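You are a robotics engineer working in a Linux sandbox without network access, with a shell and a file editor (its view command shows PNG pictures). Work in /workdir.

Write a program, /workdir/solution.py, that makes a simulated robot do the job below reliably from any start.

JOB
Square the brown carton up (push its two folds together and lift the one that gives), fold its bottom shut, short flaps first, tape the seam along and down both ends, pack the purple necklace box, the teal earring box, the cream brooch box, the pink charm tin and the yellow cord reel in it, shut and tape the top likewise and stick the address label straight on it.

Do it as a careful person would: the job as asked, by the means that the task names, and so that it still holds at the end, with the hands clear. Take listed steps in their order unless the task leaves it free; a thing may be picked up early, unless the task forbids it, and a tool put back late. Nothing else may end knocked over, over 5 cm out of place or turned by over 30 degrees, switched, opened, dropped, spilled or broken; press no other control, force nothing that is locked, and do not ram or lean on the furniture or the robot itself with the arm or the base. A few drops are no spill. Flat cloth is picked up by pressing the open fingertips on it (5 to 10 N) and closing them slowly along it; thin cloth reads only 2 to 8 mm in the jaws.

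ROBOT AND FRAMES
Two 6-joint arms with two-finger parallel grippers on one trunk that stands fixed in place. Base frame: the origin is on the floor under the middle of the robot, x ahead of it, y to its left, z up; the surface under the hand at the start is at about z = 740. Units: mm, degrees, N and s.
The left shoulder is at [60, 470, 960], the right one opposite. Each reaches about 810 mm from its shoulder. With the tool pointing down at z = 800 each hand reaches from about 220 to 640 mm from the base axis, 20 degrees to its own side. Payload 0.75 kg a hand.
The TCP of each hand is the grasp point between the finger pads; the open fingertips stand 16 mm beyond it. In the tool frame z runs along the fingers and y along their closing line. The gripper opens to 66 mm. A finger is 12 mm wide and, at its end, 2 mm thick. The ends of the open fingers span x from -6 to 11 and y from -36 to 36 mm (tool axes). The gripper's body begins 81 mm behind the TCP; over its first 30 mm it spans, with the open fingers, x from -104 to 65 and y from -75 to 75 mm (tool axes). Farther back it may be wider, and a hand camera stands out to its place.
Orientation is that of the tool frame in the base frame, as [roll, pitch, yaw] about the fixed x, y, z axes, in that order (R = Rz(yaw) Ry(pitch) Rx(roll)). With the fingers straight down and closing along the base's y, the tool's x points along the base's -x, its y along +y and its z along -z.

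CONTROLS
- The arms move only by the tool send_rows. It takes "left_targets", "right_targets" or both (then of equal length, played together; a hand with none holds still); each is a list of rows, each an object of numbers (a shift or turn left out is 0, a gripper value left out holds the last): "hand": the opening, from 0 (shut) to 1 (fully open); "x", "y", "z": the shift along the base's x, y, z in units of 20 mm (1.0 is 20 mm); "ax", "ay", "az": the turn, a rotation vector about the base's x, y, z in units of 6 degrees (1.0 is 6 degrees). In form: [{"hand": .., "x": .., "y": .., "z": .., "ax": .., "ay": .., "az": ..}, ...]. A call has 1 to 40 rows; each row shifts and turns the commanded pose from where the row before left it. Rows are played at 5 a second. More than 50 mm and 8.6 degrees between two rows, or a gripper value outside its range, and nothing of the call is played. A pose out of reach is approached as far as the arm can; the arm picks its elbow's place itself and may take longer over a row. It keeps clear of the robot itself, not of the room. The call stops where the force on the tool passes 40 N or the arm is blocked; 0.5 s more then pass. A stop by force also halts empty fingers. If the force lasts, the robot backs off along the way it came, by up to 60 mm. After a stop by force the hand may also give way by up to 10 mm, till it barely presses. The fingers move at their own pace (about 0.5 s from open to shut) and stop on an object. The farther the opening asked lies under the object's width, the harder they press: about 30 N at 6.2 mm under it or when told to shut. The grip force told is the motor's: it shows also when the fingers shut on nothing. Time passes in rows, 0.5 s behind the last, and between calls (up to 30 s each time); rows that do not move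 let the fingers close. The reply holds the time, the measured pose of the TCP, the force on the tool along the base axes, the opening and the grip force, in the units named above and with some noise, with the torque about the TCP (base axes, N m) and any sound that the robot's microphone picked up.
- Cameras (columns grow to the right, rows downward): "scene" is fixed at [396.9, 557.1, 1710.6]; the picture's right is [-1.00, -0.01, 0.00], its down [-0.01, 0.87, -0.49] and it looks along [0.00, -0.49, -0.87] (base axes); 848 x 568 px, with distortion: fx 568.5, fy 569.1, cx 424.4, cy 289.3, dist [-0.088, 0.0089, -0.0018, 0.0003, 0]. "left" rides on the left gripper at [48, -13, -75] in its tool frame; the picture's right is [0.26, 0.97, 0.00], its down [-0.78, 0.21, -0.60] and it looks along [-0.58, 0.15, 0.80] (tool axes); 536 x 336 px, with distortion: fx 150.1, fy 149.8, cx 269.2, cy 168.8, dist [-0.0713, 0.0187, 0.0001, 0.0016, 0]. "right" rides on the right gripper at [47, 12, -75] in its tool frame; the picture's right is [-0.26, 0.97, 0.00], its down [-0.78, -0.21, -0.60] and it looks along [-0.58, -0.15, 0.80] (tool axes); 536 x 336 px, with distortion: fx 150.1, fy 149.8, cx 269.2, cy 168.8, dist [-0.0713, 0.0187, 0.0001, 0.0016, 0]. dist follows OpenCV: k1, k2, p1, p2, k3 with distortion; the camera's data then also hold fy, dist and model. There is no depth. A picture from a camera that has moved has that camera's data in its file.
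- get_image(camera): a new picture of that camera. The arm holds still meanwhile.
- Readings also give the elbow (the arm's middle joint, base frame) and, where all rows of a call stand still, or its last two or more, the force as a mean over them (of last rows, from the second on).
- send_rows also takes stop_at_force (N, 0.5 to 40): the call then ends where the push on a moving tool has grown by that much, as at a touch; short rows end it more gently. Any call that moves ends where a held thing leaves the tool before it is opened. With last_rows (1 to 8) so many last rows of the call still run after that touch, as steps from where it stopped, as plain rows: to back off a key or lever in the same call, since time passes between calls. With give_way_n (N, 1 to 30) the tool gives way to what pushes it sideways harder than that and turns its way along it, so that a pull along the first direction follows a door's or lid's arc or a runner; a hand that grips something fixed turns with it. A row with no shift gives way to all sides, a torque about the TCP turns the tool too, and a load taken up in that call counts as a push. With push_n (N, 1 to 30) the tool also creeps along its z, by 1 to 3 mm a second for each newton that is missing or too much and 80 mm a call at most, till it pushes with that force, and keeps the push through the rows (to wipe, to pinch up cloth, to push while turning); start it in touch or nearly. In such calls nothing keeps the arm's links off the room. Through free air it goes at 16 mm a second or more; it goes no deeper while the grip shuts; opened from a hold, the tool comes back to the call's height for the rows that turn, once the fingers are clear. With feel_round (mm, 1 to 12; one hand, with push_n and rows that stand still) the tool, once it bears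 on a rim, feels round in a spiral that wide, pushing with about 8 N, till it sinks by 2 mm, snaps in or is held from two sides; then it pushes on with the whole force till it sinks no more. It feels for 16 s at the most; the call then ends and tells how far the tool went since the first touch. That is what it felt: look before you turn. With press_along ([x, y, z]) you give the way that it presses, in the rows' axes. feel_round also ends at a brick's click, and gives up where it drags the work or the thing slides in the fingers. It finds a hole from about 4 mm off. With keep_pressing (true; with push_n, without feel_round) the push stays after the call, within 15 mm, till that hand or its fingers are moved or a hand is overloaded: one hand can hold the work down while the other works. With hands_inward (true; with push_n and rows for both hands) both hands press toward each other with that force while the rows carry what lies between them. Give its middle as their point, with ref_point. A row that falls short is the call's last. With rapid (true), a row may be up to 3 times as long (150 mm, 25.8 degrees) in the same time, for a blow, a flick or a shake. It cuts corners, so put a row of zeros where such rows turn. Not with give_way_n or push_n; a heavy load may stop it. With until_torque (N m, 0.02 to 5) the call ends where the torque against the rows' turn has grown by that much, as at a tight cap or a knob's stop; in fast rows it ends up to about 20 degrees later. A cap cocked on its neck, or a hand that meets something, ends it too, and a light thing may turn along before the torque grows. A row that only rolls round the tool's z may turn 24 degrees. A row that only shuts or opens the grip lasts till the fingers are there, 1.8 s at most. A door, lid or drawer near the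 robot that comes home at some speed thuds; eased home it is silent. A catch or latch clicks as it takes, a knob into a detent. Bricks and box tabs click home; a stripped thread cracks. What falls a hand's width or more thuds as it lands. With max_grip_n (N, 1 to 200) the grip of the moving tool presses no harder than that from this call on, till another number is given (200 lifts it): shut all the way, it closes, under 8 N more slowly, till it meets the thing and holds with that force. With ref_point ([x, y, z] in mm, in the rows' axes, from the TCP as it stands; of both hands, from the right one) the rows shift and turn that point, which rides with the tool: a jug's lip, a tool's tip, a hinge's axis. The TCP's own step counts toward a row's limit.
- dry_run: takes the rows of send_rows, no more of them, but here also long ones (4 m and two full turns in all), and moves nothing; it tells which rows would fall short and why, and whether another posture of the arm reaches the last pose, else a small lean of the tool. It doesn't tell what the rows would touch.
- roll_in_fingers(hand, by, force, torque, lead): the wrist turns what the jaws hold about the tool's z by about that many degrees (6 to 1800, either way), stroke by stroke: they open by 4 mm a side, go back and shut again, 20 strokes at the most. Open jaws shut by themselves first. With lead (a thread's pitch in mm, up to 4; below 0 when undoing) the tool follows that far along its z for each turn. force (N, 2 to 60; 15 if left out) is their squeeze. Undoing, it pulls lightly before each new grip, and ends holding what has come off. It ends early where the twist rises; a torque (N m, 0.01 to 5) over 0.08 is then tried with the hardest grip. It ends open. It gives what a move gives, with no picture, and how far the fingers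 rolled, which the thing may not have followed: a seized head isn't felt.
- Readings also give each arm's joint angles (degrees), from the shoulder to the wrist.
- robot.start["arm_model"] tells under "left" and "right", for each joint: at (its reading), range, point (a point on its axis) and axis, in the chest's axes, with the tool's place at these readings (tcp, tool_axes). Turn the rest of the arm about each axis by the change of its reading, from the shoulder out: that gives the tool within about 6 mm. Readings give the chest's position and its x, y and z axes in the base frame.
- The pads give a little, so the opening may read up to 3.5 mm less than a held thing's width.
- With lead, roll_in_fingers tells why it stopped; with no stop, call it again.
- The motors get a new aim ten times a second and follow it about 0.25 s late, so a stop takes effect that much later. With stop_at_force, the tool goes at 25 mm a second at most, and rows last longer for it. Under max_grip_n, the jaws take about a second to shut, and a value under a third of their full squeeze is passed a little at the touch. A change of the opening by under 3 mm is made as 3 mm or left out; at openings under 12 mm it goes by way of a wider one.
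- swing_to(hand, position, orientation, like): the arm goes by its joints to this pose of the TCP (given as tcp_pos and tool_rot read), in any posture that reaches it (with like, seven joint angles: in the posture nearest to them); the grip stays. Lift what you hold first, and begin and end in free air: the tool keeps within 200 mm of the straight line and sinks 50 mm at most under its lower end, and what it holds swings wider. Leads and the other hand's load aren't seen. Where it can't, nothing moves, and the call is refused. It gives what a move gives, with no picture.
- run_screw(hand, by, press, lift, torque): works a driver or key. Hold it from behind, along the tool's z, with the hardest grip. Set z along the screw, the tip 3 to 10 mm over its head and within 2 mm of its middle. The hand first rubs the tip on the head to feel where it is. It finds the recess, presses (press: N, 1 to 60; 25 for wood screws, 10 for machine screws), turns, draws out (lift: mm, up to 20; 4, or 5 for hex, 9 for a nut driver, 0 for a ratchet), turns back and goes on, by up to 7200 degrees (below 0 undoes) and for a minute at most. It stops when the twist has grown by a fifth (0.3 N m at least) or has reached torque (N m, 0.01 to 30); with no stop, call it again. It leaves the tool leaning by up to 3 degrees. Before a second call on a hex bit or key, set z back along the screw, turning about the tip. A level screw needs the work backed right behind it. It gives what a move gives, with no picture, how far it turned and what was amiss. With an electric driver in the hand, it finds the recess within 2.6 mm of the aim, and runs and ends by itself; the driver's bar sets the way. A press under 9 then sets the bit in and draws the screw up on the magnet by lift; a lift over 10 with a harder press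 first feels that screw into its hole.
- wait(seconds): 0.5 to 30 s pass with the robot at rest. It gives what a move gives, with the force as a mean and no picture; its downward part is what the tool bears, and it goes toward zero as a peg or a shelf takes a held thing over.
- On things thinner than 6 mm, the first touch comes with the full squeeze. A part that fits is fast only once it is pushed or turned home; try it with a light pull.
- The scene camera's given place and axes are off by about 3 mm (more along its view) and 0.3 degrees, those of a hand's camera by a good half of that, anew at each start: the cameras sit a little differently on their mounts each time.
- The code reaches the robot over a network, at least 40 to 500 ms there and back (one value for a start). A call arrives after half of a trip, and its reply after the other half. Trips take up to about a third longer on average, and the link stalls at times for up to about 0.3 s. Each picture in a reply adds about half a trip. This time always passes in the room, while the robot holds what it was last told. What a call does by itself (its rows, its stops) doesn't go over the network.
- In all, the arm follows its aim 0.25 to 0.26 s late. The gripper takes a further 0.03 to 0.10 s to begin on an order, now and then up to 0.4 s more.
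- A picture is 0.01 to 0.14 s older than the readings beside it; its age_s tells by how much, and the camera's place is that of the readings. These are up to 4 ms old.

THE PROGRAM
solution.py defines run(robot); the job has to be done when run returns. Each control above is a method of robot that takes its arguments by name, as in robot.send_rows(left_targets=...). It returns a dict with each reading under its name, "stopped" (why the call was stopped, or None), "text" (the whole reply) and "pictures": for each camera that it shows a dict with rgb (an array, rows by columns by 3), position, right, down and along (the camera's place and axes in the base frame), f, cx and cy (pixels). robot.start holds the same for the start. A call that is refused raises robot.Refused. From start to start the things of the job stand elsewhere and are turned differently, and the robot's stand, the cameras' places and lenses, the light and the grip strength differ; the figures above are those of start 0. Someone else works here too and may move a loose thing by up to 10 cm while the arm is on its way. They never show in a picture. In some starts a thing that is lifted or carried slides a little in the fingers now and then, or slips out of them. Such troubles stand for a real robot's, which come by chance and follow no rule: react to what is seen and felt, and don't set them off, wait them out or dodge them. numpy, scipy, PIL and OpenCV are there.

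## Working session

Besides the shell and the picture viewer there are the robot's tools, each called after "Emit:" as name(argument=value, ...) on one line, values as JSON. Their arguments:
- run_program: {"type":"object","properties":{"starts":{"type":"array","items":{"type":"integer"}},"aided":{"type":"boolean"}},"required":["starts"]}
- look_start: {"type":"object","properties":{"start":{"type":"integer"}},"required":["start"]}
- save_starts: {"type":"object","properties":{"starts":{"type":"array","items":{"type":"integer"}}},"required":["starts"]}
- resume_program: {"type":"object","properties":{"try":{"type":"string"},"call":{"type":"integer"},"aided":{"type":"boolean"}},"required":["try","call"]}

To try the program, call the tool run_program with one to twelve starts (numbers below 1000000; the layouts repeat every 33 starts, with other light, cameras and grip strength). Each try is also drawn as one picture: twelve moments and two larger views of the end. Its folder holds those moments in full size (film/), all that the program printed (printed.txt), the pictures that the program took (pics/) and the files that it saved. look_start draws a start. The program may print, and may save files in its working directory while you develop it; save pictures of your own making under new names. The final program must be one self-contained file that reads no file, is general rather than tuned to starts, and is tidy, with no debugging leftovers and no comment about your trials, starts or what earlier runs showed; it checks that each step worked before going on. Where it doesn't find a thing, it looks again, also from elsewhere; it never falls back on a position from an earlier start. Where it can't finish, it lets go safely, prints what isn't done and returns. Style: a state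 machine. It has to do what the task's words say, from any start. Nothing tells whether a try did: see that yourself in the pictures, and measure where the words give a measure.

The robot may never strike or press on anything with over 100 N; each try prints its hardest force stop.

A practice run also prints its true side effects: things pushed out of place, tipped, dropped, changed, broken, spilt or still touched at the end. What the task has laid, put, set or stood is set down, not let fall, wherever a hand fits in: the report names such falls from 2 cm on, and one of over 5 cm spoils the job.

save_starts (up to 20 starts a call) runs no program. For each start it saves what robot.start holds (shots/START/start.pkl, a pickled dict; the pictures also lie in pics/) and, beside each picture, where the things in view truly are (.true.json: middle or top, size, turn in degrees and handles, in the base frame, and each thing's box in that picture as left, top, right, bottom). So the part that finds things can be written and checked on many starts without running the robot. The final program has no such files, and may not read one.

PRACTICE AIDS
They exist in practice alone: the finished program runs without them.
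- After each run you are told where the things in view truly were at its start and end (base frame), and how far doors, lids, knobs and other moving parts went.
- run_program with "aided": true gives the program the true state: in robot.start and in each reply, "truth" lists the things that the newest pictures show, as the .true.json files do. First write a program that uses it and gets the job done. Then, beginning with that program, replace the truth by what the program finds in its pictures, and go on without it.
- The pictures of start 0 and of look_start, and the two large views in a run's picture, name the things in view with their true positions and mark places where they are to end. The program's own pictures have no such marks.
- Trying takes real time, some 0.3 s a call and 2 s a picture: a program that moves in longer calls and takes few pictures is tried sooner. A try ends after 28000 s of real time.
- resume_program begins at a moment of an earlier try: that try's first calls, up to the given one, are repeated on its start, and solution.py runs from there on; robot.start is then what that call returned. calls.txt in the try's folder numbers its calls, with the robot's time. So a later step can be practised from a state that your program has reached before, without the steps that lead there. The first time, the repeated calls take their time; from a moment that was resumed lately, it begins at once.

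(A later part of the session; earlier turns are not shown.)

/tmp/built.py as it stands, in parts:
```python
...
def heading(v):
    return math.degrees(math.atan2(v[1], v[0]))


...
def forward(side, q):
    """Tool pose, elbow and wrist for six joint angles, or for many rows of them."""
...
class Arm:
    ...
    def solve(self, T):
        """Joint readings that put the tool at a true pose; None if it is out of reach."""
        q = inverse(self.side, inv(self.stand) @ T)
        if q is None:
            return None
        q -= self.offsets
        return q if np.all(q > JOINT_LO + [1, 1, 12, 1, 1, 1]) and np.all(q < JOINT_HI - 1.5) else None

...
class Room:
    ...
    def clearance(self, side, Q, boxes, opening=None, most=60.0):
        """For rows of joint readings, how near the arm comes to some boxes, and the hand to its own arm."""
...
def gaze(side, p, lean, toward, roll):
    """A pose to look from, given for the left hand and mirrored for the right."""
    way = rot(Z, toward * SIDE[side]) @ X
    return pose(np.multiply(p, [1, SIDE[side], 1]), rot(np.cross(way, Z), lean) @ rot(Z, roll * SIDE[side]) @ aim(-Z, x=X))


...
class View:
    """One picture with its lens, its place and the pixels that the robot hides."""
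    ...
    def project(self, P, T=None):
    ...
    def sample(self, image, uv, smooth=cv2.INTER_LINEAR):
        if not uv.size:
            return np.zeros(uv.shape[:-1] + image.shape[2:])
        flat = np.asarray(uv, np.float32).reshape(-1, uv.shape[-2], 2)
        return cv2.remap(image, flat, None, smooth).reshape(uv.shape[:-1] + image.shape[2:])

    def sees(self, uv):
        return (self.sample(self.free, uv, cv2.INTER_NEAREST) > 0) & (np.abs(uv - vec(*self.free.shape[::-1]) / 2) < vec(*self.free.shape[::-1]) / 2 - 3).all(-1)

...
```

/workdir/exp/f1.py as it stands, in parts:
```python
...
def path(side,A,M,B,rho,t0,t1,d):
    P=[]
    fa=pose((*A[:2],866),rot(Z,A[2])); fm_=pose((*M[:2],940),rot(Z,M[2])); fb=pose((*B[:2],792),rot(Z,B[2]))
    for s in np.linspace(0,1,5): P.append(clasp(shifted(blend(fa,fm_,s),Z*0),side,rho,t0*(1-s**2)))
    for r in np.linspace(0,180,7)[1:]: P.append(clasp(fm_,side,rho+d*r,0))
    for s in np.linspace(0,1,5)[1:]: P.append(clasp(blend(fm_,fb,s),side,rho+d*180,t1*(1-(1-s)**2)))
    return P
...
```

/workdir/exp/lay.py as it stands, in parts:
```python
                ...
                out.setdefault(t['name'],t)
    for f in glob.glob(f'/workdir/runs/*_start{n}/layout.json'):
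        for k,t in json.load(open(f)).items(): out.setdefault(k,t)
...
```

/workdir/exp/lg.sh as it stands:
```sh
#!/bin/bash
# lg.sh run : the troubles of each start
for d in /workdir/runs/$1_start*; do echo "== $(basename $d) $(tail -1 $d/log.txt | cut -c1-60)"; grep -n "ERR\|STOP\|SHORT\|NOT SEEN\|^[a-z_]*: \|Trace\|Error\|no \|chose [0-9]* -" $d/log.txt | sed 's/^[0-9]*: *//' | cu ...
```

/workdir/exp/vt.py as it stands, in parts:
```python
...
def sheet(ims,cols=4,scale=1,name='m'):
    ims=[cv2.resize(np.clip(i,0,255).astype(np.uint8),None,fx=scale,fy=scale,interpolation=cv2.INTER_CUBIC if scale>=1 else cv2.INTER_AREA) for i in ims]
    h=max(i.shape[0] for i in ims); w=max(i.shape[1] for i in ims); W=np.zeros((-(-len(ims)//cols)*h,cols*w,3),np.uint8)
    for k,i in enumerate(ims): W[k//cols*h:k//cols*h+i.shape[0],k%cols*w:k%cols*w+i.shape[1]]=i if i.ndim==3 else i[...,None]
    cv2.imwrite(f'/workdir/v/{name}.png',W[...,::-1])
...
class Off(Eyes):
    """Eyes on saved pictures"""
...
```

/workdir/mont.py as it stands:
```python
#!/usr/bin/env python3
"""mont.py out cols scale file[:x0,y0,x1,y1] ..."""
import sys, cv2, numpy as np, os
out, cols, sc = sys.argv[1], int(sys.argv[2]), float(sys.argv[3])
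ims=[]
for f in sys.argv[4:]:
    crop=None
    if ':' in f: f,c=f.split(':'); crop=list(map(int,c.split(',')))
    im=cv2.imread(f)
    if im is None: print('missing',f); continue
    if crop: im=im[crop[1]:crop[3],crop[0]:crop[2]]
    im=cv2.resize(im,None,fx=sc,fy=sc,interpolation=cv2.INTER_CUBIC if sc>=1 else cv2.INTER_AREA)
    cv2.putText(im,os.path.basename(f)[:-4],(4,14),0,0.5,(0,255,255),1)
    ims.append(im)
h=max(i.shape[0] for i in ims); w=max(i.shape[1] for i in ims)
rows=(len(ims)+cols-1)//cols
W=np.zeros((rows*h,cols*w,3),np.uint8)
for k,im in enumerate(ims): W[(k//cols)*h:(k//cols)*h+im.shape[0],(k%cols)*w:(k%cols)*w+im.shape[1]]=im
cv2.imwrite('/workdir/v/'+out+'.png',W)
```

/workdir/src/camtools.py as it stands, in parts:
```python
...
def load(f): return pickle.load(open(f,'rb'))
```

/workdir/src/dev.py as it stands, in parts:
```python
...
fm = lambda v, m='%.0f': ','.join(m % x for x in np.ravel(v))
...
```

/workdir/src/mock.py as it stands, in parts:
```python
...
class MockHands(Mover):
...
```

```bash
cd /workdir; for n in 1 11 13 24 25 26 27 28 29 30 31 32; do cp runs/107_start$n/things.pkl layouts/$n.pkl; done; exp/lg.sh 107 130 9
```

```text
== 107_start1 The carton is packed, taped and labelled.
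[359] necklace box ERR -0,-2,0 moved 38 0.083
take_goods: the necklace box has been moved
[463] held brooch box moved 2/2 0.09 ERR 1,0,-2
== 107_start11 The carton is packed, taped and labelled.
[54] c=430,-12,746 yaw=93 th=2 fl=0,0,0,0 off=6/0 0.23 ERR 1,6,-0 1 th -0 fl -0,-0,-0,0
[196] c=374,-64,867 yaw=144 th=88 fl=39,97,49,96 off=2/2 0.27 ERR -1,-1,1 0 th 1 fl -11,3,-1,0
[286] gun ERR 1,-2,0 moved 6 0.239
[443] HELD NOT SEEN
[447] SHORT | L p=336,9,868 e=0,3,-6 r=1,0,1 F=15,-18,-2 j=48
[465] charm tin ERR 1,0,0 moved 99 0.204
take_goods: the charm tin has been moved
[494] SHORT | L p=601,370,820 e=4,-4,6 r=-0,-1,0 F=-1,1,-8 j=66
[506] held charm tin moved 6/1 0.21 ERR -1,-2,-5
== 107_start13 Not done: packing the necklace box, packing the earring box,
[284] gun ERR -0,1,0 moved 10 0.260
[362] held necklace box moved 2/2 0.11 ERR -2,-4,1
[378] no necklace box
[383] no necklace box
[383] no necklace box
[387] no necklace box
[392] no necklace box
[392] no necklace box
[396] no necklace box
== 107_start24 The carton is packed, taped and labelled.
[213] STOP stopped in row 3 (right hand): the held thing left the tool; the commanded pose is now the
fetch_gun: stopped in row 3 (right hand): the held thing left the tool; the commanded pose is now the measured one
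[239] gun ERR 0,0,0 moved 13 0.141
[257] held gun moved 6/10 0.51 ERR -0,2,5
[324] gun ERR -0,0,0 moved 8 0.178
take_goods: a finger has come down on the earring box
[452] earring box ERR 1,-1,0 moved 43 0.208
[506] held brooch box moved 3/4 0.12 ERR 0,-1,2
[758] gun ERR -0,0,0 moved 8 0.168
== 107_start25 The carton is packed, taped and labelled.
[202] chose 3 -1.5
[290] held gun moved 4/4 0.38 ERR -5,1,1
[477] HELD NOT SEEN
[540] held charm tin moved 7/4 0.22 ERR -2,-1,-4
[756] gun ERR -0,-0,0 moved 20 0.228
== 107_start26 The carton is packed, taped and labelled.
[357] necklace box ERR 4,-3,0 moved 4 0.192
[442] held brooch box moved 1/2 0.18 ERR 1,-1,-2
== 107_start27 The carton is packed, taped and labelled.
shift_gun: the right hand cannot reach [ 435. -387.  764.]
[243] chose 4 -1.2
[250] SHORT | R p=430,-390,769 e=-5,-1,-2 r=-2,1,1 F=-1,4,5 j=66
shift_gun: the right hand cannot reach [ 430. -391.  760.]
[276] chose 1 -1.1
shift_gun: a hand cannot reach its place
[302] chose 4 -3.1
[391] gun ERR -1,2,0 moved 14 0.199
[462] necklace box ERR -3,-3,0 moved 4 0.125
== 107_start28 The carton is packed, taped and labelled.
[192] c=369,-65,867 yaw=146 th=87 fl=40,98,51,97 off=1/0 0.30 ERR -1,-1,1 0 th -0 fl -10,2,1,1
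[403] held earring box moved 3/3 0.19 ERR -1,0,-2
[436] held brooch box moved 0/1 0.08 ERR -0,-2,-1
[470] held charm tin moved 3/1 0.21 ERR -2,-3,-4
[575] c=365,20,792 yaw=-36 th=87 fl=37,95,41,95 off=3/0 0.37 ERR -0,-1,-0 0 th -0 fl -6,1,-1,-0
[687] gun ERR -0,0,0 moved 8 0.288
== 107_start29 The carton is packed, taped and labelled.
[231] c=372,-60,867 yaw=145 th=88 fl=39,98,46,97 off=2/1 0.26 ERR 0,-2,1 0 th 0 fl -11,2,-2,0
[237] gun ERR -1,-1,0 moved 12 0.127
[267] held gun moved 3/3 0.32 ERR 5,-3,-7
[275] held gun moved 4/4 0.38 ERR 4,-2,-6
[288] held gun moved 8/3 0.37 ERR 4,-6,-2
[297] held gun moved 1/2 0.23 ERR 5,-9,2
[322] gun ERR -1,-2,0 moved 8 0.170
[475] held brooch box moved 2/1 0.13 ERR -1,-1,-3
[688] held gun moved 5/3 0.39 ERR 2,-6,-1
== 107_start30 The carton is packed, taped and labelled.
[202] gun ERR 0,0,0 moved 12 0.196
[202] chose 4 -0.6
[225] gun ERR -1,1,0 moved 5 0.193
[323] gun ERR 0,0,0 moved 6 0.222
[475] held brooch box moved 1/2 0.14 ERR -0,-1,-1
[521] charm tin ERR -1,-1,4 moved 3 0.143
[525] charm tin ERR -1,-1,4 moved 1 0.125
[752] gun ERR -0,0,0 moved 8 0.258
== 107_start31 The carton is packed, taped and labelled.
[390] held earring box moved 1/9 0.21 ERR -0,-1,-1
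[422] held brooch box moved 3/3 0.15 ERR 0,-2,2
[669] gun ERR 1,-3,0 moved 9 0.175
[687] SHORT | R p=269,-445,850 e=-3,3,7 r=0,0,-0 F=-2,4,7 j=50
fetch_label: the label is still on the feeder
== 107_start32 Not done: taping the bottom, packing the necklace box, packi
[31] STOP stopped in row 18 (right hand): the arm was blocked; the commanded pose is now the measure
[32] STOP stopped in row 4 (right hand): the arm was blocked; the commanded pose is now the measured
[36] STOP stopped in row 2 (right hand): the force on the tool passed its limit at 40 N (the reading
[36] SHORT | R p=304,-377,1029 e=-1,-0,-0 r=0,0,-0 F=-0,2,2 j=0
survey: stopped in row 2 (right hand): the force on the tool passed its limit at 40 N
[70] STOP stopped in row 23 (right hand): the force on the tool passed its limit at 40 N (the readin
[71] STOP stopped in row 3 (right hand): the force on the tool passed its limit at 40 N (the reading
[76] STOP stopped in row 2 (right hand): the force on the tool passed its limit at 40 N (the reading
[76] SHORT | R p=305,-379,1041 e=-0,0,0 r=0,-0,0 F=0,2,1 j=0cp: cannot stat 'runs/107_start32/things.pkl': No such file or directory
```

```bash
cd /workdir; cut -c1-200 runs/107_start32/log.txt | head -14; ls runs/107_start32/*.png | head -24 | xargs -n1 basename | tr '\n' ' '; echo; sed -n '/take_goods/,$p' runs/107_start13/log.txt | cut -c1-200 | head -12; echo; sed -n '/fetch_gun/,$p' runs/107_start27/log.txt | grep -v "roll\|tape " | cut -c1-130 | head -30; tail -22 runs/107_start27/log.txt | cut -c1-150
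```

```text
    [31] STOP stopped in row 18 (right hand): the arm was blocked; the commanded pose is now the measure
    [32] STOP stopped in row 4 (right hand): the arm was blocked; the commanded pose is now the measured
    [36] STOP stopped in row 2 (right hand): the force on the tool passed its limit at 40 N (the reading
  [36] SHORT | R p=304,-377,1029 e=-1,-0,-0 r=0,0,-0 F=-0,2,2 j=0
survey: stopped in row 2 (right hand): the force on the tool passed its limit at 40 N
[37] t=79 survey
    [70] STOP stopped in row 23 (right hand): the force on the tool passed its limit at 40 N (the readin
    [71] STOP stopped in row 3 (right hand): the force on the tool passed its limit at 40 N (the reading
    [76] STOP stopped in row 2 (right hand): the force on the tool passed its limit at 40 N (the reading
  [76] SHORT | R p=305,-379,1041 e=-0,0,0 r=0,-0,0 F=0,2,1 j=0
survey: stopped in row 2 (right hand): the force on the tool passed its limit at 40 N
[77] t=162 survey
    [109] STOP stopped in row 22 (right hand): the arm was blocked; the commanded pose is now the measure
    [110] STOP stopped in row 3 (right hand): the force on the tool passed its limit at 40 N (the reading
0004l_survey.png 0005r_survey.png 0008l_survey.png 0009r_survey.png 0012l_survey.png 0013r_survey.png 0014s_survey.png 0017l_survey.png 0018r_survey.png 0021l_survey.png 0022r_survey.png 0025l_survey.png 0026r_survey.png 0029l_survey.png 0030r_survey.png 0043l_survey.png 0044r_survey.png 0047l_survey.png 0048r_survey.png 0051l_survey.png 0052r_survey.png 0053s_survey.png 0056l_survey.png 0057r_survey.png 
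[345] t=812 take_goods
    [349] bring near necklace box -0.2,0.4,-0.9 6.5 530.0,470.0,754.0 9.1
[358] t=836 shift_goods
    [362] held necklace box moved 2/2 0.11 ERR -2,-4,1
    [367] heard: thud
    [373] c=352,26,792 yaw=-35 th=87 fl=-68,-1,-68,1 off=0/0 0.31 
[374] t=864 take_goods
    [378] no necklace box
    [383] no necklace box
    [383] no necklace box
    [387] no necklace box
    [392] no necklace box

[193] t=426 fetch_gun
    [197] chose 0 2.0
[198] t=431 shift_gun
    [202] chose 2 0.9
    [216] gun 21.8 2.4
shift_gun: the right hand cannot reach [ 435. -387.  764.]
[217] t=452 recover
    [228] c=366,-63,867 yaw=144 th=87 fl=49,97,52,96 off=0/0 0.29 
    [233] c=366,-63,867 yaw=144 th=88 fl=49,97,51,96 off=0/0 0.31 
[234] t=475 fetch_gun
    [238] chose 2 1.5
[239] t=481 shift_gun
    [243] chose 4 -1.2
  [250] SHORT | R p=430,-390,769 e=-5,-1,-2 r=-2,1,1 F=-1,4,5 j=66
shift_gun: the right hand cannot reach [ 430. -391.  760.]
[256] t=499 recover
    [266] c=367,-63,867 yaw=144 th=87 fl=49,97,52,96 off=1/0 0.29 
    [271] c=366,-63,867 yaw=144 th=88 fl=49,97,51,96 off=1/0 0.31 
[272] t=519 fetch_gun
    [276] chose 1 -1.1
[277] t=525 shift_gun
    [281] chose 2 0.2
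shift_gun: a hand cannot reach its place
[282] t=529 recover
    [292] c=367,-64,867 yaw=144 th=88 fl=49,98,52,97 off=1/0 0.29 
    [297] c=366,-63,867 yaw=144 th=88 fl=49,97,51,96 off=1/0 0.31 
[298] t=550 fetch_gun
    [302] chose 4 -3.1
    [315] gun 23.9 3.3
[321] t=580 hold_flaps
lay_label: the carton has been moved
[836] t=1620 recover
    [845] c=318,95,792 yaw=-23 th=87 fl=90,94,90,96 off=24/0 0.19+ 
[846] t=1636 lay_label
    [846] 0.0,-26.0 13.9
    [851] c=326,117,792 yaw=-22 th=87 fl=90,94,90,96 off=24/0 0.16+ ERR 8,21,-0 0 th -1 fl -0,1,-0,1
lay_label: the carton has been moved
[852] t=1646 recover
    [861] c=318,95,792 yaw=-22 th=87 fl=90,94,90,96 off=24/0 0.19+ 
[862] t=1662 lay_label
    [862] -0.0,-26.0 14.0
    [870] hanging 1.6,7.5,-2.4 0.40
    [877] hanging 0.1,-1.0,-0.3 0.40
[878] t=1683 pin_label
    [890] c=318,95,792 yaw=-22 th=87 fl=90,94,90,96 off=0/0 0.25 
    [890] label 4,-26 yaw 0.6 0.51 true 4,-25,0 yaw -0 z 844,845
[891] t=1710 smooth_label
    [891] chose 0 27.6
    [920] c=318,95,792 yaw=-22 th=87 fl=90,94,90,96 off=0/0 0.25 
    [920] label 4,-26 yaw 0.5 0.51 true 4,-25,0 yaw -0 z 844,845
[921] t=1756 finish
The carton is packed, taped and labelled.
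```

View /workdir/runs/107_start32/film.png

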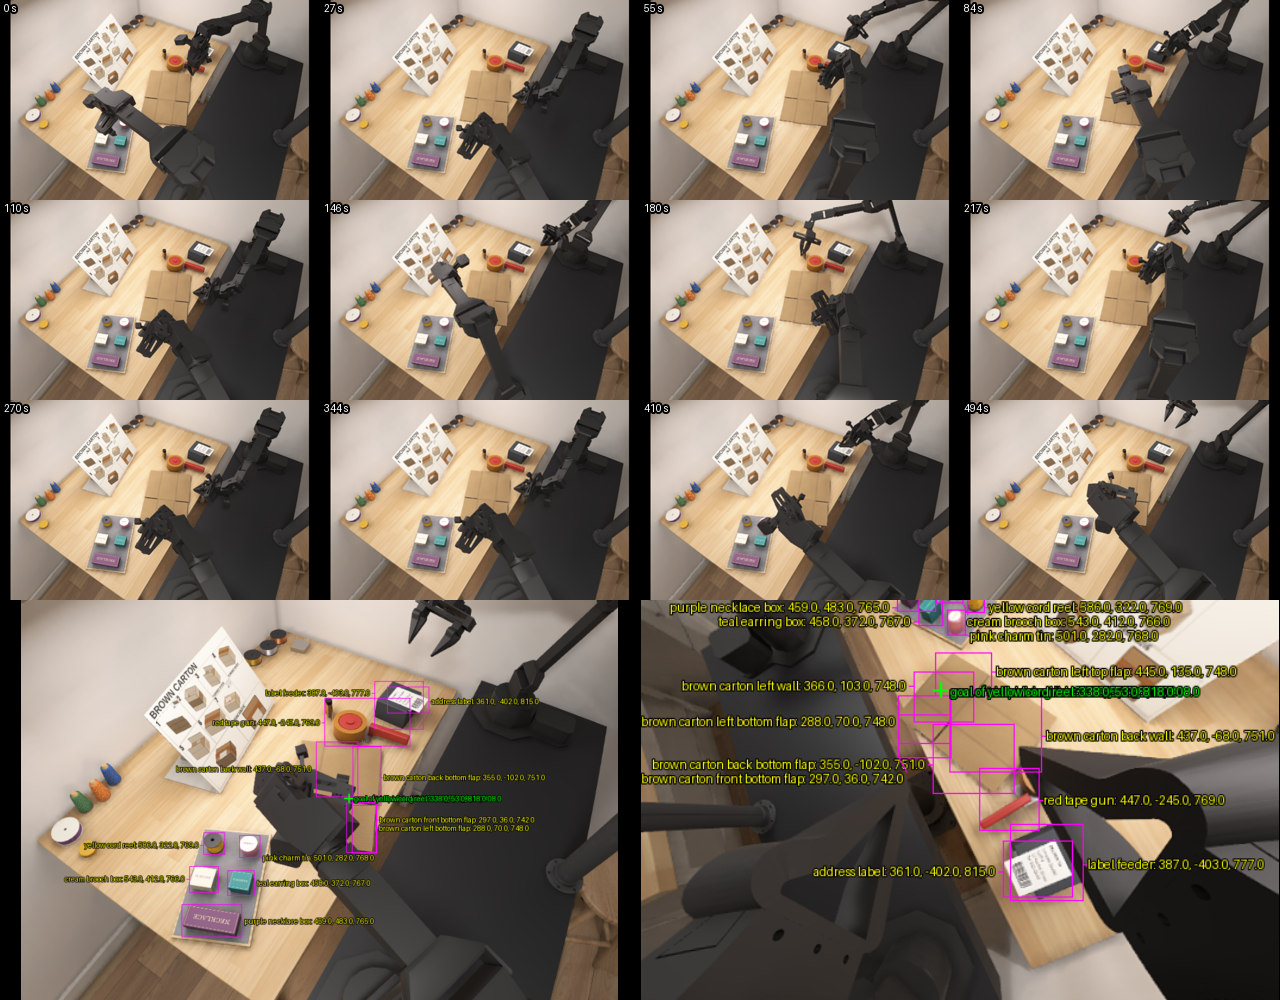

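```bash
cd /workdir; cat > /tmp/g.py <<'E'
import sys; sys.path[:0]=['/workdir/src','/workdir/exp']
from mock import *
h=MockHands(pickle.load(open('/workdir/shots/32/start.pkl','rb')))
for k,g in enumerate(GAZES):
    q=h.arm['right'].solve(gaze('right',*g)); T,e,w=forward('right',q); print(k,fm(q),'elbow',fm(e),'wrist',fm(w), '%.0f'%h.room.clearance('right',q,[])[0])
q=h.arm['right'].solve(PARK['right']); print(fm(q), fm(forward('right',q)[1]))
print(JOINT_LO,JOINT_HI)
print(json.load(open('/workdir/shots/32/pics/000_scene.json'))['position'])
E
python3 /tmp/g.py; sed -n '29,37p' runs/107_start32/calls.txt; python3 mont.py m 1 1.0 shots/32/pics/000_scene.png
```

```text
0 22,-23,139,56,35,42 elbow 3,-493,1260 wrist 253,-393,1129 60
1 69,-23,130,-31,65,-40 elbow 38,-529,1259 wrist 140,-260,1173 60
2 38,-41,136,-27,56,-133 elbow -60,-562,1226 wrist 177,-380,1198 60
3 11,5,105,0,70,11 elbow 144,-454,1254 wrist 420,-400,1150 60
4 10,14,111,60,38,26 elbow 189,-446,1236 wrist 429,-402,1061 60
5 71,9,88,-31,74,-103 elbow 95,-371,1247 wrist 194,-90,1210 60
6 30,37,68,29,62,-101 elbow 259,-355,1162 wrist 510,-210,1083 60
7 86,37,78,-54,71,-73 elbow 77,-242,1163 wrist 97,30,1039 60
8 68,33,76,-11,99,-51 elbow 141,-273,1179 wrist 250,-10,1083 60
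9 63,20,75,-9,81,34 elbow 131,-327,1221 wrist 265,-60,1197 60
23,-22,112,36,67,118 7,-492,1260
[-175. -104.    2. -175. -105. -175.] [175.  70. 178. 175. 126. 175.]
[106.7, 589.9, 1630.5]
29 66.0 s get_image
30 66.5 s get_image
31 71.2 s send_rows
32 72.6 s send_rows
33 74.1 s send_rows
34 75.3 s send_rows
35 76.4 s send_rows
36 77.6 s send_rows
37 78.6 s send_rows
```

View /workdir/v/m.png

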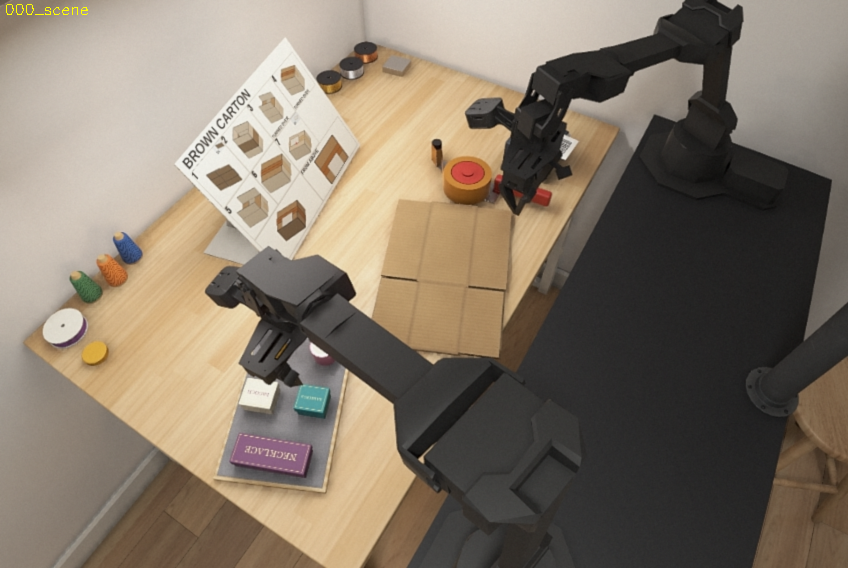

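```bash
cd /workdir; cat exp/vt.py | head -70; sed -n 1,70p src/sight.py
```

```text
import sys,glob; sys.path[:0]=['/workdir/src','/workdir/exp']
from dev import *
from sight import *
from edges import *
import __main__
def load(f,cal=True):
    d=pickle.load(open(f,'rb')); cam={'s':'scene','l':'left','r':'right'}[os.path.basename(f)[4]]
    if 'rgb' not in d['pic']: d['pic']['rgb']=cv2.imread(f[:-4]+'.png')[...,::-1]
    e=d.get('error',np.zeros(6)); c=os.path.dirname(f)+'/cal.pkl'
    for h in SIDE: d['arm'][h].stand=getattr(d['arm'][h],'stand',np.eye(4))
    if cal and os.path.exists(c):
        r=os.path.dirname(f)+'/ref.pkl'
        o,E,*G=pickle.load(open(r if os.path.exists(r) else c,'rb')); e=E[cam]
        for h in SIDE: d['arm'][h].offsets=o[h]; d['arm'][h].stand=inv(G[0]) if G else np.eye(4)
    v=View(cam,d['pic'],d['arm'],e); v.name=os.path.basename(f)[:-4]; v.d=d; v.truth={t['name']:t for t in d['truth'] or []}
    return v
def views(run,pat='0*',cal=True): return [load(f,cal) for f in sorted(glob.glob(f'/workdir/runs/{run}/{pat}.pkl'))]
def sheet(ims,cols=4,scale=1,name='m'):
    ims=[cv2.resize(np.clip(i,0,255).astype(np.uint8),None,fx=scale,fy=scale,interpolation=cv2.INTER_CUBIC if scale>=1 else cv2.INTER_AREA) for i in ims]
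    h=max(i.shape[0] for i in ims); w=max(i.shape[1] for i in ims); W=np.zeros((-(-len(ims)//cols)*h,cols*w,3),np.uint8)
    for k,i in enumerate(ims): W[k//cols*h:k//cols*h+i.shape[0],k%cols*w:k%cols*w+i.shape[1]]=i if i.ndim==3 else i[...,None]
    cv2.imwrite(f'/workdir/v/{name}.png',W[...,::-1])
def masked(v):
    im=v.rgb.copy(); im[v.free==0]=im[v.free==0]*0.8+[0,50,0]; return im
def overlay(v,boxes,others=(),scale=3,step=4,crop=True,color=(0,255,0),im=None,pad=15):
    im=cv2.resize(v.rgb,None,fx=scale,fy=scale,interpolation=cv2.INTER_CUBIC) if im is None else im
    P=np.vstack([apply(b.T,unit_edges(tuple(np.round(2*b.half/step).astype(int)),b.drum)[:8*int(np.round(2*b.half/step).sum()) if not b.drum else 6*int(np.round(2*b.half[0]/step)),0]*b.half) for b in boxes]); hid=np.any([b.hides(v.T[:3,3],P) for b in list(boxes)+list(others)],0)
    uv=v.project(P[~hid]) if (~hid).any() else np.zeros((0,2))
    uv=uv[v.sees(uv[None])[0]] if len(uv) else uv
    for p in (uv+0.5)*scale-0.5: cv2.circle(im,(int(round(p[0])),int(round(p[1]))),0 if scale<3 else 1,color,-1)
    if crop and len(uv):
        a=np.maximum((uv.min(0)-pad)*scale,0).astype(int); b=((uv.max(0)+pad)*scale).astype(int); im=im[a[1]:b[1],a[0]:b[0]]
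    return im
def fitto(im,w,h):
    s=min(w/im.shape[1],h/im.shape[0]); return cv2.resize(im,None,fx=s,fy=s,interpolation=cv2.INTER_AREA)
def state(run,call):
    t=float([l.split()[1] for l in open(f'/workdir/runs/{run}/calls.txt') if l.split()[0]==str(call)][0])
    lo=os.path.getmtime(f'/workdir/runs/{run}/solution.py')-6000
    fs=[f for f in glob.glob('/workdir/states/*.pkl') if abs(float(os.path.basename(f).split('_')[0])-t)<0.5]
    js=[j for j in (pickle.load(open(f,'rb')) for f in sorted(fs,key=os.path.getmtime)) if j.hands.n==call]
    return js[-1]
def why(room,ways,but=(),opening=None):
    out={}
    runs={s:[room.arm[s].solve(T) for T in w] for s,w in ways.items()}
    for s,run in runs.items():
        if any(q is None for q in run): out['reach '+s]=[i for i,q in enumerate(run) if q is None]; continue
        Q=np.array(run); e=[room.ease(s,q) for q in Q]; out['ease '+s[0]]=(round(min(e)),int(np.argmin(e)))
        base=room.clearance(s,Q,[],opening); out['self '+s[0]]=(round(base.min()),int(base.argmin()))
        for b in room.boxes(but):
            c=room.clearance(s,Q,[b],opening); c[c>=base]=99; k=b.name+' '+s[0]
            if c.min()<out.get(k,(20,))[0]: out[k]=(round(c.min()),int(c.argmin()))
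    if len(runs)==2 and not any(k.startswith('reach') for k in out):
        c=[room.clearance('left',a,body(room.arm['right'],b),opening)[0]/2 for a,b in zip(runs['left'],runs['right'])]; out['arms']=(round(min(c)),int(np.argmin(c)))
    return {k:v for k,v in out.items() if k.startswith('reach') or v[0]<16}
class Off(Eyes):
    """Eyes on saved pictures"""
    def __init__(s,vs):
        import types
        d=vs[-1].d; s.arm=d['arm']; s.room=Room(s.arm); s.things=s.room.things=d['things']; s.tables={}; s.vs=vs; s.notes=[]; s.G=d.get('G',np.eye(4))
        s.truth={}; [s.truth.update(v.truth) for v in vs]
        for v in vs: s.toned(v)
    def look(s,*c): return s.vs
    def note(s,*a): s.notes.append(a)
def groups(run,pat):
    fs=sorted(glob.glob(f'/workdir/runs/{run}/{pat}.pkl')); out=[]
    for f in fs:
        n=int(os.path.basename(f)[:4])
        if out and n==out[-1][-1][0]+1: out[-1].append((n,f))
        else: out.append([(n,f)])
    return [[f for _,f in g] for g in out]
from ways import *

# ---------------------------------------------------------------- pictures


def nudge(v):
    """The small motion given by three shifts and three turns."""
    return pose(v[:3], from_rotvec(v[3:]))


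def own_fingers(opening):
    """Clouds of points that fill the fingers with their holders, as the hand's own camera sees them."""
    holder = block((-27, 27), (8, 42), (-72, -44)).frame(100)
    return [(P + [0, opening / 2, 0]) * [1, s, 1] for s in (1, -1) for P in (FINGER, holder)] + [PALM[0].frame(100)]


class View:
    """One picture with its lens, its place and the pixels that the robot hides."""

    def __init__(self, camera, picture, arms, error):
        self.camera = camera
        self.rgb = np.asarray(picture["rgb"], np.float32)
        self.f, self.c = vec(picture["f"], picture.get("fy", picture["f"])), vec(picture["cx"], picture["cy"]) - 0.5
        self.dist = np.array(picture.get("dist", np.zeros(5)), float)
        u, _, vt = np.linalg.svd(np.column_stack([picture["right"], picture["down"], picture["along"]]))
        self.T = self.told = pose(picture["position"], u @ vt)
        self.soft = cv2.GaussianBlur(self.rgb, (0, 0), 0.7)
        self.log = np.log(self.soft + 12)
        self.free = np.ones(self.rgb.shape[:2], np.uint8)
        if camera in SIDE:
            arm = arms[camera]
            self.q, self.seat = arm.q.copy(), inv(forward(camera, arm.q)[0]) @ self.told
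            self.hide([apply(arm.raw, P) for P in own_fingers(arm.jaws)], 6)
        self.T = arms["left"].stand @ self.place(arms[camera].offsets if camera in SIDE else None, error)
        self.hide([box.frame(200) for side, arm in arms.items() if side != camera for box in body(arm, arm.q, False)], 8)

    def place(self, offsets, error):
        """Where the camera was, given what the joints misread and how the camera sits off its mount."""
        return (forward(self.camera, self.q + offsets)[0] @ self.seat if self.camera in SIDE else self.told) @ nudge(error)

    def project(self, P, T=None):
        Q = apply(inv(self.T if T is None else T), P)
        z = np.maximum(Q[..., 2], np.hypot(Q[..., 0], Q[..., 1]) / 4 + 1e-6)
        x, y = Q[..., 0] / z, Q[..., 1] / z
        k1, k2, p1, p2, k3 = self.dist
        r = np.minimum(x * x + y * y, 5.0)
        g = 1 + r * (k1 + r * (k2 + r * k3))
        return np.stack([x * g + 2 * p1 * x * y + p2 * (r + 2 * x * x), y * g + p1 * (r + 2 * y * y) + 2 * p2 * x * y], -1) * self.f + self.c

    def hide(self, clouds, margin):
        for P in clouds:
            if (apply(inv(self.T), P)[:, 2] > 0).any():
                hull = cv2.convexHull(np.round(self.project(P)).astype(np.int32))
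                cv2.fillConvexPoly(self.free, hull, 0)
                cv2.polylines(self.free, [hull], True, 0, 2 * margin)

    def sample(self, image, uv, smooth=cv2.INTER_LINEAR):
        if not uv.size:
            return np.zeros(uv.shape[:-1] + image.shape[2:])
        flat = np.asarray(uv, np.float32).reshape(-1, uv.shape[-2], 2)
        return cv2.remap(image, flat, None, smooth).reshape(uv.shape[:-1] + image.shape[2:])

    def sees(self, uv):
        return (self.sample(self.free, uv, cv2.INTER_NEAREST) > 0) & (np.abs(uv - vec(*self.free.shape[::-1]) / 2) < vec(*self.free.shape[::-1]) / 2 - 3).all(-1)

    def rectified(self, plane, cell):
        """The picture as it would lie on a flat box, and where it shows that box sharply enough."""
        size = np.ceil(2 * plane.half[:2] / cell).astype(int)
        P = apply(plane.T, np.dstack([*np.meshgrid(*map(np.arange, size)), np.zeros(size[::-1])]) * cell - plane.half * [1, 1, 0])
        uv = self.project(P)
```

```bash
cd /workdir; cat src/edges.py
```

```text
from sight import *

# ---------------------------------------------------------------- fitting shapes to pictures

Fit = collections.namedtuple("Fit", "x score share")
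STEPS = np.arange(-16, 17)


class Edges:
    """The edges of a shape that some pictures show, and how they move in them with the unknowns of the shape and the cameras."""

    def __init__(self, views, shape, x, others, spacing, places=None):
        boxes = shape(x)
        units = [unit_edges(tuple(np.round(2 * box.half / spacing).astype(int)), box.drum) for box in boxes]
        variants = [x] + [x + d for d in np.eye(len(x)) / 100]
        clouds = [np.vstack([apply(box.T, rows[:, 0] * box.half) for box, rows in zip(shape(y), units)]) for y in variants]
        seats = np.array([places(y) if places else [view.T for view in views] for y in variants])
        way, *faces = np.vstack([rows[:, 1:] @ box.T[:3, :3].T for box, rows in zip(boxes, units)]).transpose(1, 0, 2)
        P, self.sights, slopes, scales = clouds[0], [], [np.zeros((0, len(x)))], [np.zeros(0)]
        for view, seat in zip(views, seats.swapaxes(0, 1)):
            eye = seat[0, :3, 3]
            far = np.linalg.norm(P - eye, axis=1)
            first, second = (((eye - P) * face).sum(1) > 0 for face in faces)
            shown = (first != second) | first & ((faces[0] * faces[1]).sum(1) < 0.5)
            shown &= view.sees(view.project(P, seat[0])) & (np.abs((way * (P - eye)).sum(1)) < 0.95 * far)
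            for box in boxes + list(others):
                shown[shown] = ~box.hides(eye, P[shown])
            if shown.any():
                uv, *moved = (view.project(cloud[shown], T) for cloud, T in zip(clouds, seat))
                normal = (view.project(P[shown] + way[shown] / 10, seat[0]) - uv) @ [[0, 1], [-1, 0]]
                normal /= np.linalg.norm(normal, axis=1, keepdims=True) + 1e-9
                self.sights.append((view, uv, normal))
                slopes.append(((np.reshape(moved, (-1,) + uv.shape) - uv) * normal).sum(-1).T * 100)
                scales.append(view.f[0] / far[shown])
        self.slopes = np.vstack(slopes)
        self.slack = np.hypot(0.7, 0.8 * np.concatenate(scales))

    def strengths(self, step):
        """How strong an edge lies at each of some steps across each point, from 0 to 1."""
        out, done = [np.zeros((0, len(STEPS)))], 0
        for view, uv, normal in self.sights:
            stride = step[done:done + len(uv), None, None]
            line = uv[:, None] + normal[:, None] * stride * STEPS[:, None]
            across, along = normal[:, None] * np.maximum(stride / 2, 0.75), normal[:, None] @ [[0, 1], [-1, 0]]
            a, b = (sum(view.sample(view.soft, line + across * sign + along * k) for k in (-2, 0, 2)) / 3 for sign in (1, -1))
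            change = (a - b) / ((a + b).mean(1, keepdims=True) / 2 + 12)
            out.append(np.sqrt(3 * change.var(-1) + change.mean(-1) ** 2) * view.sees(line))
            done += len(uv)
        change = np.vstack(out)
        return change / (change + 0.12)

    def crests(self):
        """Where the pictures have edges near each point, in units of its slack, and how strong they are."""
        strength = self.strengths(self.slack / 2)
        before, here, after = strength[:, :-2], strength[:, 1:-1], strength[:, 2:]
        shift = (after - before) / (2 * np.maximum(2 * here - before - after, 1e-6))
        return (STEPS[1:-1] + np.clip(shift, -0.5, 0.5)) / 2, np.where((here > before) & (here >= after) & (np.minimum(before, after) > 0), here, 0)

    def gains(self, loose=1.0):
        """For each point, how much better than by chance it lies on an edge."""
        offs, heights = self.crests()
        on, *beside = ((heights * np.exp(-0.5 * ((offs - by) / loose) ** 2)).max(1) for by in (0, -6, -4, 4, 6))
        return on - np.mean(beside, axis=0)


def polish(views, shape, x, stiffness, others, spacing, places=None):
    """Draws a shape onto the edges that lie near it, while a stiffness holds its unknowns toward nought."""
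    for loose in (1.8, 1.0):
        edges = Edges(views, shape, x, others, spacing, places)
        offs, heights = edges.crests()
        slopes, move = edges.slopes / edges.slack[:, None], 0 * x
        for _ in range(6):
            off = offs - (slopes @ move)[:, None]
            near = heights * np.exp(-0.5 * (off / loose) ** 2)
            pick = np.arange(len(off)), near.argmax(1)
            weighted = slopes * near[pick][:, None]
            move += np.linalg.solve(weighted.T @ slopes + stiffness, weighted.T @ off[pick] - stiffness @ (x + move))
        x = x + move
    return x


def fit(views, shape, spread, others=(), spacing=12.0, rounds=3):
    """Finds the unknowns, each within its spread of nought, that lay a shape's edges on those in the pictures."""
    spread = np.asarray(spread, float)
    x, rng = np.zeros(len(spread)), np.random.default_rng(0)
    for reach in (spread / 15 ** (k / rounds) for k in range(rounds)):
        edges = Edges(views, shape, x, others, spacing)
        if len(edges.slack) < 6:
            return Fit(x, 0.0, 0.0)
        step = np.maximum(np.abs(edges.slopes) @ reach / 14, 0.6)
        table = cv2.GaussianBlur(cv2.dilate(edges.strengths(step), np.ones((1, 1 + 2 * (len(x) > 3)))), (5, 1), 1.0)
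        tries = np.vstack([0 * x, rng.uniform(-reach, reach, (min(12 ** len(x), 6000), len(x)))])
        cells = np.clip(np.rint(tries @ edges.slopes.T / step).astype(int) - STEPS[0], 0, len(STEPS) - 1)
        x = x + tries[table[np.arange(len(step)), cells].sum(1).argmax()]
    x = polish(views, shape, x, np.diag(4 / spread ** 2), others, spacing)
    gains = Edges(views, lambda _: shape(x), x[:0], others, spacing).gains()
    return Fit(x, gains.sum(), gains.sum() / (len(gains) + 10))


def slid(T, x):
    """A pose slid over the table and turned about the upright through its own middle."""
    return pose(T[:3, 3] + [x[0], x[1], 0], rot(Z, x[2]) @ T[:3, :3])
```

```bash
cd /workdir; cat > exp/t1.py <<'E'
from vt import *
def survey_of(n):
    d=[r for r in sorted(glob.glob(f'/workdir/runs/*_start{n}')) if glob.glob(r+'/*s_survey.pkl')][-1]
    fs=sorted(glob.glob(d+'/*_survey.pkl')); later=sorted(glob.glob(d+'/*_check.pkl'))
    if not later: fs=fs[:15]
    else: fs=fs[-22:]
    ds=[pickle.load(open(f,'rb')) for f in later[:3]]; seats={dict(s='scene',l='left',r='right')[os.path.basename(f)[4]]:x['error'] for f,x in zip(later,ds)}
    vs=[]
    for f in fs:
        x=pickle.load(open(f,'rb')); cam=dict(s='scene',l='left',r='right')[os.path.basename(f)[4]]; x['pic']['rgb']=cv2.imread(f[:-4]+'.png')[...,::-1]
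        if ds:
            for h in SIDE: x['arm'][h].offsets=ds[0]['arm'][h].offsets; x['arm'][h].stand=ds[0]['arm'][h].stand
            x['things']=ds[0]['things']
        v=View(cam,x['pic'],x['arm'],seats.get(cam,np.zeros(6))); v.d=x; v.truth={}; vs.append(v)
    return Off(vs)
if __name__=='__main__':
    ims=[]
    for n in eval(sys.argv[1]):
        e=survey_of(n); ys,xs=np.arange(900,-1000,-6.),np.arange(1100,100,-6.)
        Yy,Xx=np.meshgrid(ys,xs); P=np.dstack([Xx,Yy,0*Xx+TABLE]); tot=0; W=1e-6
        for v in e.vs:
            uv=v.project(P); way=v.T[:3,3]-P; far=np.linalg.norm(way,axis=-1); w=(v.sees(uv)*np.minimum(v.f[0]/far,0.7)*(way[...,2]/far)**2)[...,None]**2
            tot=tot+w*np.exp(v.sample(v.log,uv)-v.table); W=W+w
        im=np.ascontiguousarray((tot/W*[210,170,120]).clip(0,255).astype(np.uint8))
        for y in (540,-700): cv2.line(im,(int((900-y)/6),0),(int((900-y)/6),170),(0,0,255),1)
        cv2.putText(im,str(n),(2,14),0,0.5,(255,0,0),1); ims.append(im)
        if 'easel' in e.things: print(n, fm(e.things['easel'].T[:2,3]), '%.0f'%heading(e.things['easel'].T[:3,0]), end=' | ')
    sheet(ims,4)
E
cd exp; python3 t1.py "range(9,33)"
```

```text
9 717,-85 1 | 10 688,-62 1 | 11 784,15 1 | 12 757,15 -1 | 13 673,-107 -2 | 14 711,-24 -15 | 15 730,21 -12 | 16 696,-104 -10 | 17 700,-92 -4 | 18 668,-13 -4 | 19 734,44 1 | 20 668,-111 1 | 21 684,-63 0 | 22 718,-93 7 | 23 686,-66 0 | 24 695,-109 4 | 25 721,-41 6 | 26 704,-61 -3 | 27 695,-121 -3 | 28 778,48 -12 | 29 743,8 -12 | 30 704,-60 4 | 31 681,-41 -13 | 
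```

View /workdir/v/m.png

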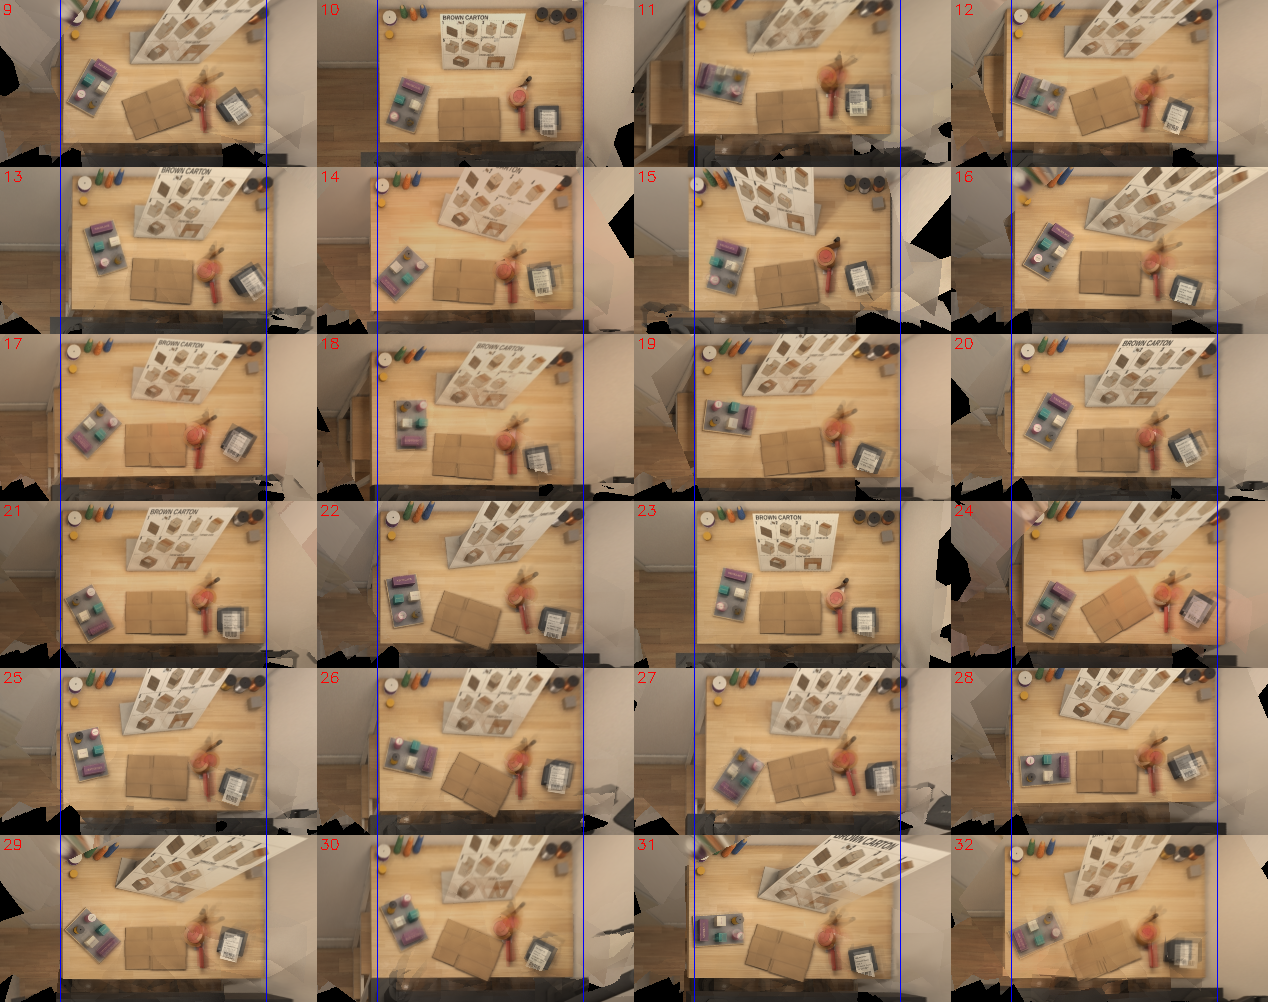

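```bash
cd /workdir; grep -v "roll\|tape " runs/107_start27/log.txt | tail -42 | head -21 | cut -c1-150; echo; sed -n '/fetch_gun/,$p' runs/107_start24/log.txt | head -7 | cut -c1-150; grep -h "\] gun [0-9]" runs/107_*/log.txt | awk '{printf "%s/%s ", $3,$4}'; echo; grep -h "astray" runs/107_*/log.txt | awk '{printf "%s/%s ", $3,$4}'; echo; grep -B8 -A8 "has come down" runs/107_start24/log.txt | cut -c1-150
```

```text
[744] t=1438 tape_seam
[760] t=1482 tape_near_end
    [764] held gun moved 3/3 0.29 ERR -5,5,-3
    [770] heard: snap
[772] t=1506 return_gun
    [788] gun ERR -0,2,0 moved 5 0.279
    [788] astray 5.2 15.8
    [794] c=371,-53,792 yaw=-37 th=87 fl=90,94,90,96 off=1/0 0.24 
[795] t=1546 fetch_label
    [799] chose 0 11.0
    [803] label ERR -7,1,0 moved 6 0.290
[813] t=1576 lay_label
    [813] 0.0,26.0 20.0
    [818] c=319,95,792 yaw=-22 th=88 fl=90,94,90,96 off=157/15 0.22+ 
lay_label: the carton has been moved
[819] t=1592 recover
    [829] c=318,95,792 yaw=-22 th=88 fl=90,94,90,96 off=0/0 0.21+ 
[830] t=1610 lay_label
    [830] 0.0,-26.0 14.0
    [835] c=327,118,792 yaw=-23 th=87 fl=90,94,90,96 off=24/0 0.16+ ERR 8,21,-0 1 th -0 fl -0,1,-0,1
lay_label: the carton has been moved

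[195] t=384 fetch_gun
    [200] chose 1 9.1
    [211] gun 22.1 4.8
    [213] STOP stopped in row 3 (right hand): the held thing left the tool; the commanded pose is now the
fetch_gun: stopped in row 3 (right hand): the held thing left the tool; the commanded pose is now the measured one
[214] t=414 recover
    [225] c=365,-62,867 yaw=145 th=88 fl=50,96,50,93 off=1/0 0.31 
22.0/5.1 22.0/2.3 22.0/5.5 22.0/4.3 21.9/6.3 22.1/4.8 21.8/7.3 21.8/5.9 21.7/4.5 22.0/4.6 21.7/4.0 22.0/2.0 21.8/3.0 21.8/2.4 23.9/3.3 21.9/2.1 21.8/2.5 21.8/4.1 21.8/2.5 22.0/2.6 22.1/8.8 21.9/5.1 21.9/3.7 21.9/5.7 21.8/3.1 
17.3/0.1 16.1/0.2 6.1/0.7 6.4/1.0 9.5/0.3 8.0/0.9 8.4/0.7 6.8/2.2 13.2/4.1 21.5/3.2 2.1/0.2 2.8/0.2 14.0/14.1 5.2/15.8 4.2/0.2 7.9/0.8 8.3/1.2 9.5/0.3 24.8/2.4 34.0/2.9 27.7/0.9 4.4/0.8 8.6/0.4 
    [385] c=360,22,792 yaw=-34 th=87 fl=-67,-0,-67,1 off=0/0 0.32 
[386] t=770 take_goods
    [390] chose 0 9.0
[399] t=791 stow_goods
    [418] c=360,22,792 yaw=-34 th=87 fl=-67,-0,-67,1 off=0/0 0.34 
    [418] in [0.39]
[419] t=826 take_goods
    [423] chose 2 7.9
take_goods: a finger has come down on the earring box
[431] t=844 recover
    [441] c=363,19,792 yaw=-34 th=87 fl=-67,3,-67,-1 off=3/0 0.32 
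    [447] c=360,22,792 yaw=-34 th=87 fl=-67,-1,-67,1 off=3/0 0.33 
    [447] in [0.33]
[448] t=871 take_goods
    [452] earring box ERR 1,-1,0 moved 43 0.208
    [456] chose 3 8.1
[466] t=896 stow_goods
```

```bash
cd /workdir/exp; cat > /tmp/t2.py <<'E'
from vt import *
for run,pat,name in (('107_start27','08[01]*','brown carton'),('107_start24','04[234]*','teal earring box'),('107_start24','0[12][9012]*','red tape gun'),('104_start18','02[1-3]*','red tape gun')):
    last=None
    for f in sorted(glob.glob(f'/workdir/runs/{run}/{pat}.pkl')):
        d=pickle.load(open(f,'rb')); t={t['name']:t for t in d['truth'] or []}.get(name)
        if t and t['centre']!=last: print(run,os.path.basename(f)[:-4],t['centre'],t['yaw'],t.get('tilt')); last=t['centre']
        elif t: print('   ',os.path.basename(f)[:5],end='')
    print()
E
PYTHONPATH=. python3 /tmp/t2.py; sed -n '423,431p' ../runs/107_start24/calls.txt
```

```text
423 833.4 s get_image
424 837.0 s send_rows
425 838.1 s wait
426 838.3 s get_image
427 838.5 s get_image
428 840.1 s send_rows
429 841.1 s send_rows
430 842.7 s send_rows
431 843.5 s send_rowsTraceback (most recent call last):
  File "/tmp/t2.py", line 1, in <module>
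    from vt import *
  File "/workdir/exp/vt.py", line 2, in <module>
    from dev import *
  File "/workdir/src/dev.py", line 3, in <module>
    from job import *
  File "/workdir/src/job.py", line 1, in <module>
    from eyes import *
  File "/workdir/src/eyes.py", line 1, in <module>
    from edges import *
  File "/workdir/src/edges.py", line 1, in <module>
    from sight import *
  File "/workdir/src/sight.py", line 1, in <module>
    from ways import *
  File "/workdir/src/ways.py", line 1, in <module>
    from room import *
  File "/workdir/src/room.py", line 1, in <module>
    from arms import *
  File "/workdir/src/arms.py", line 1, in <module>
    from bodies import *
  File "/workdir/src/bodies.py", line 1, in <module>
    from geom import *
  File "/workdir/src/geom.py", line 7, in <module>
    import cv2
ModuleNotFoundError: No module named 'cv2'
```

```bash
cd /workdir/exp; cp /tmp/t2.py t2.py; python3 t2.py
```

```text
107_start27 0802s_fetch_label [328.0, -115.0, 792.0] 144.0 90
    0803r    0812r107_start27 0818r_lay_label [292.0, 25.0, 792.0] 158.0 90

107_start24 0422s_take_goods [469.0, 347.0, 767.0] -120.0 0
    0423l    0426s    0427l107_start24 0439s_recover [486.0, 308.0, 767.0] -119.0 0
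    0440l    0441r    0445s    0446l    0447r
107_start24 0199s_fetch_gun [477.0, -367.0, 769.0] -1.0 0
    0200r    0203s    0204r107_start24 0223s_recover [472.0, -355.0, 769.0] -2.0 0
    0224l    0225r107_start24 0291s_tape_seam [384.0, -75.0, 1079.0] -39.0 89
    0292r
104_start18 0211s_fetch_gun [417.0, -243.0, 769.0] 0.0 0
    0212r    0215s    0216r104_start18 0236s_recover [384.0, -238.0, 769.0] -19.0 0
    0237l    0238r
```

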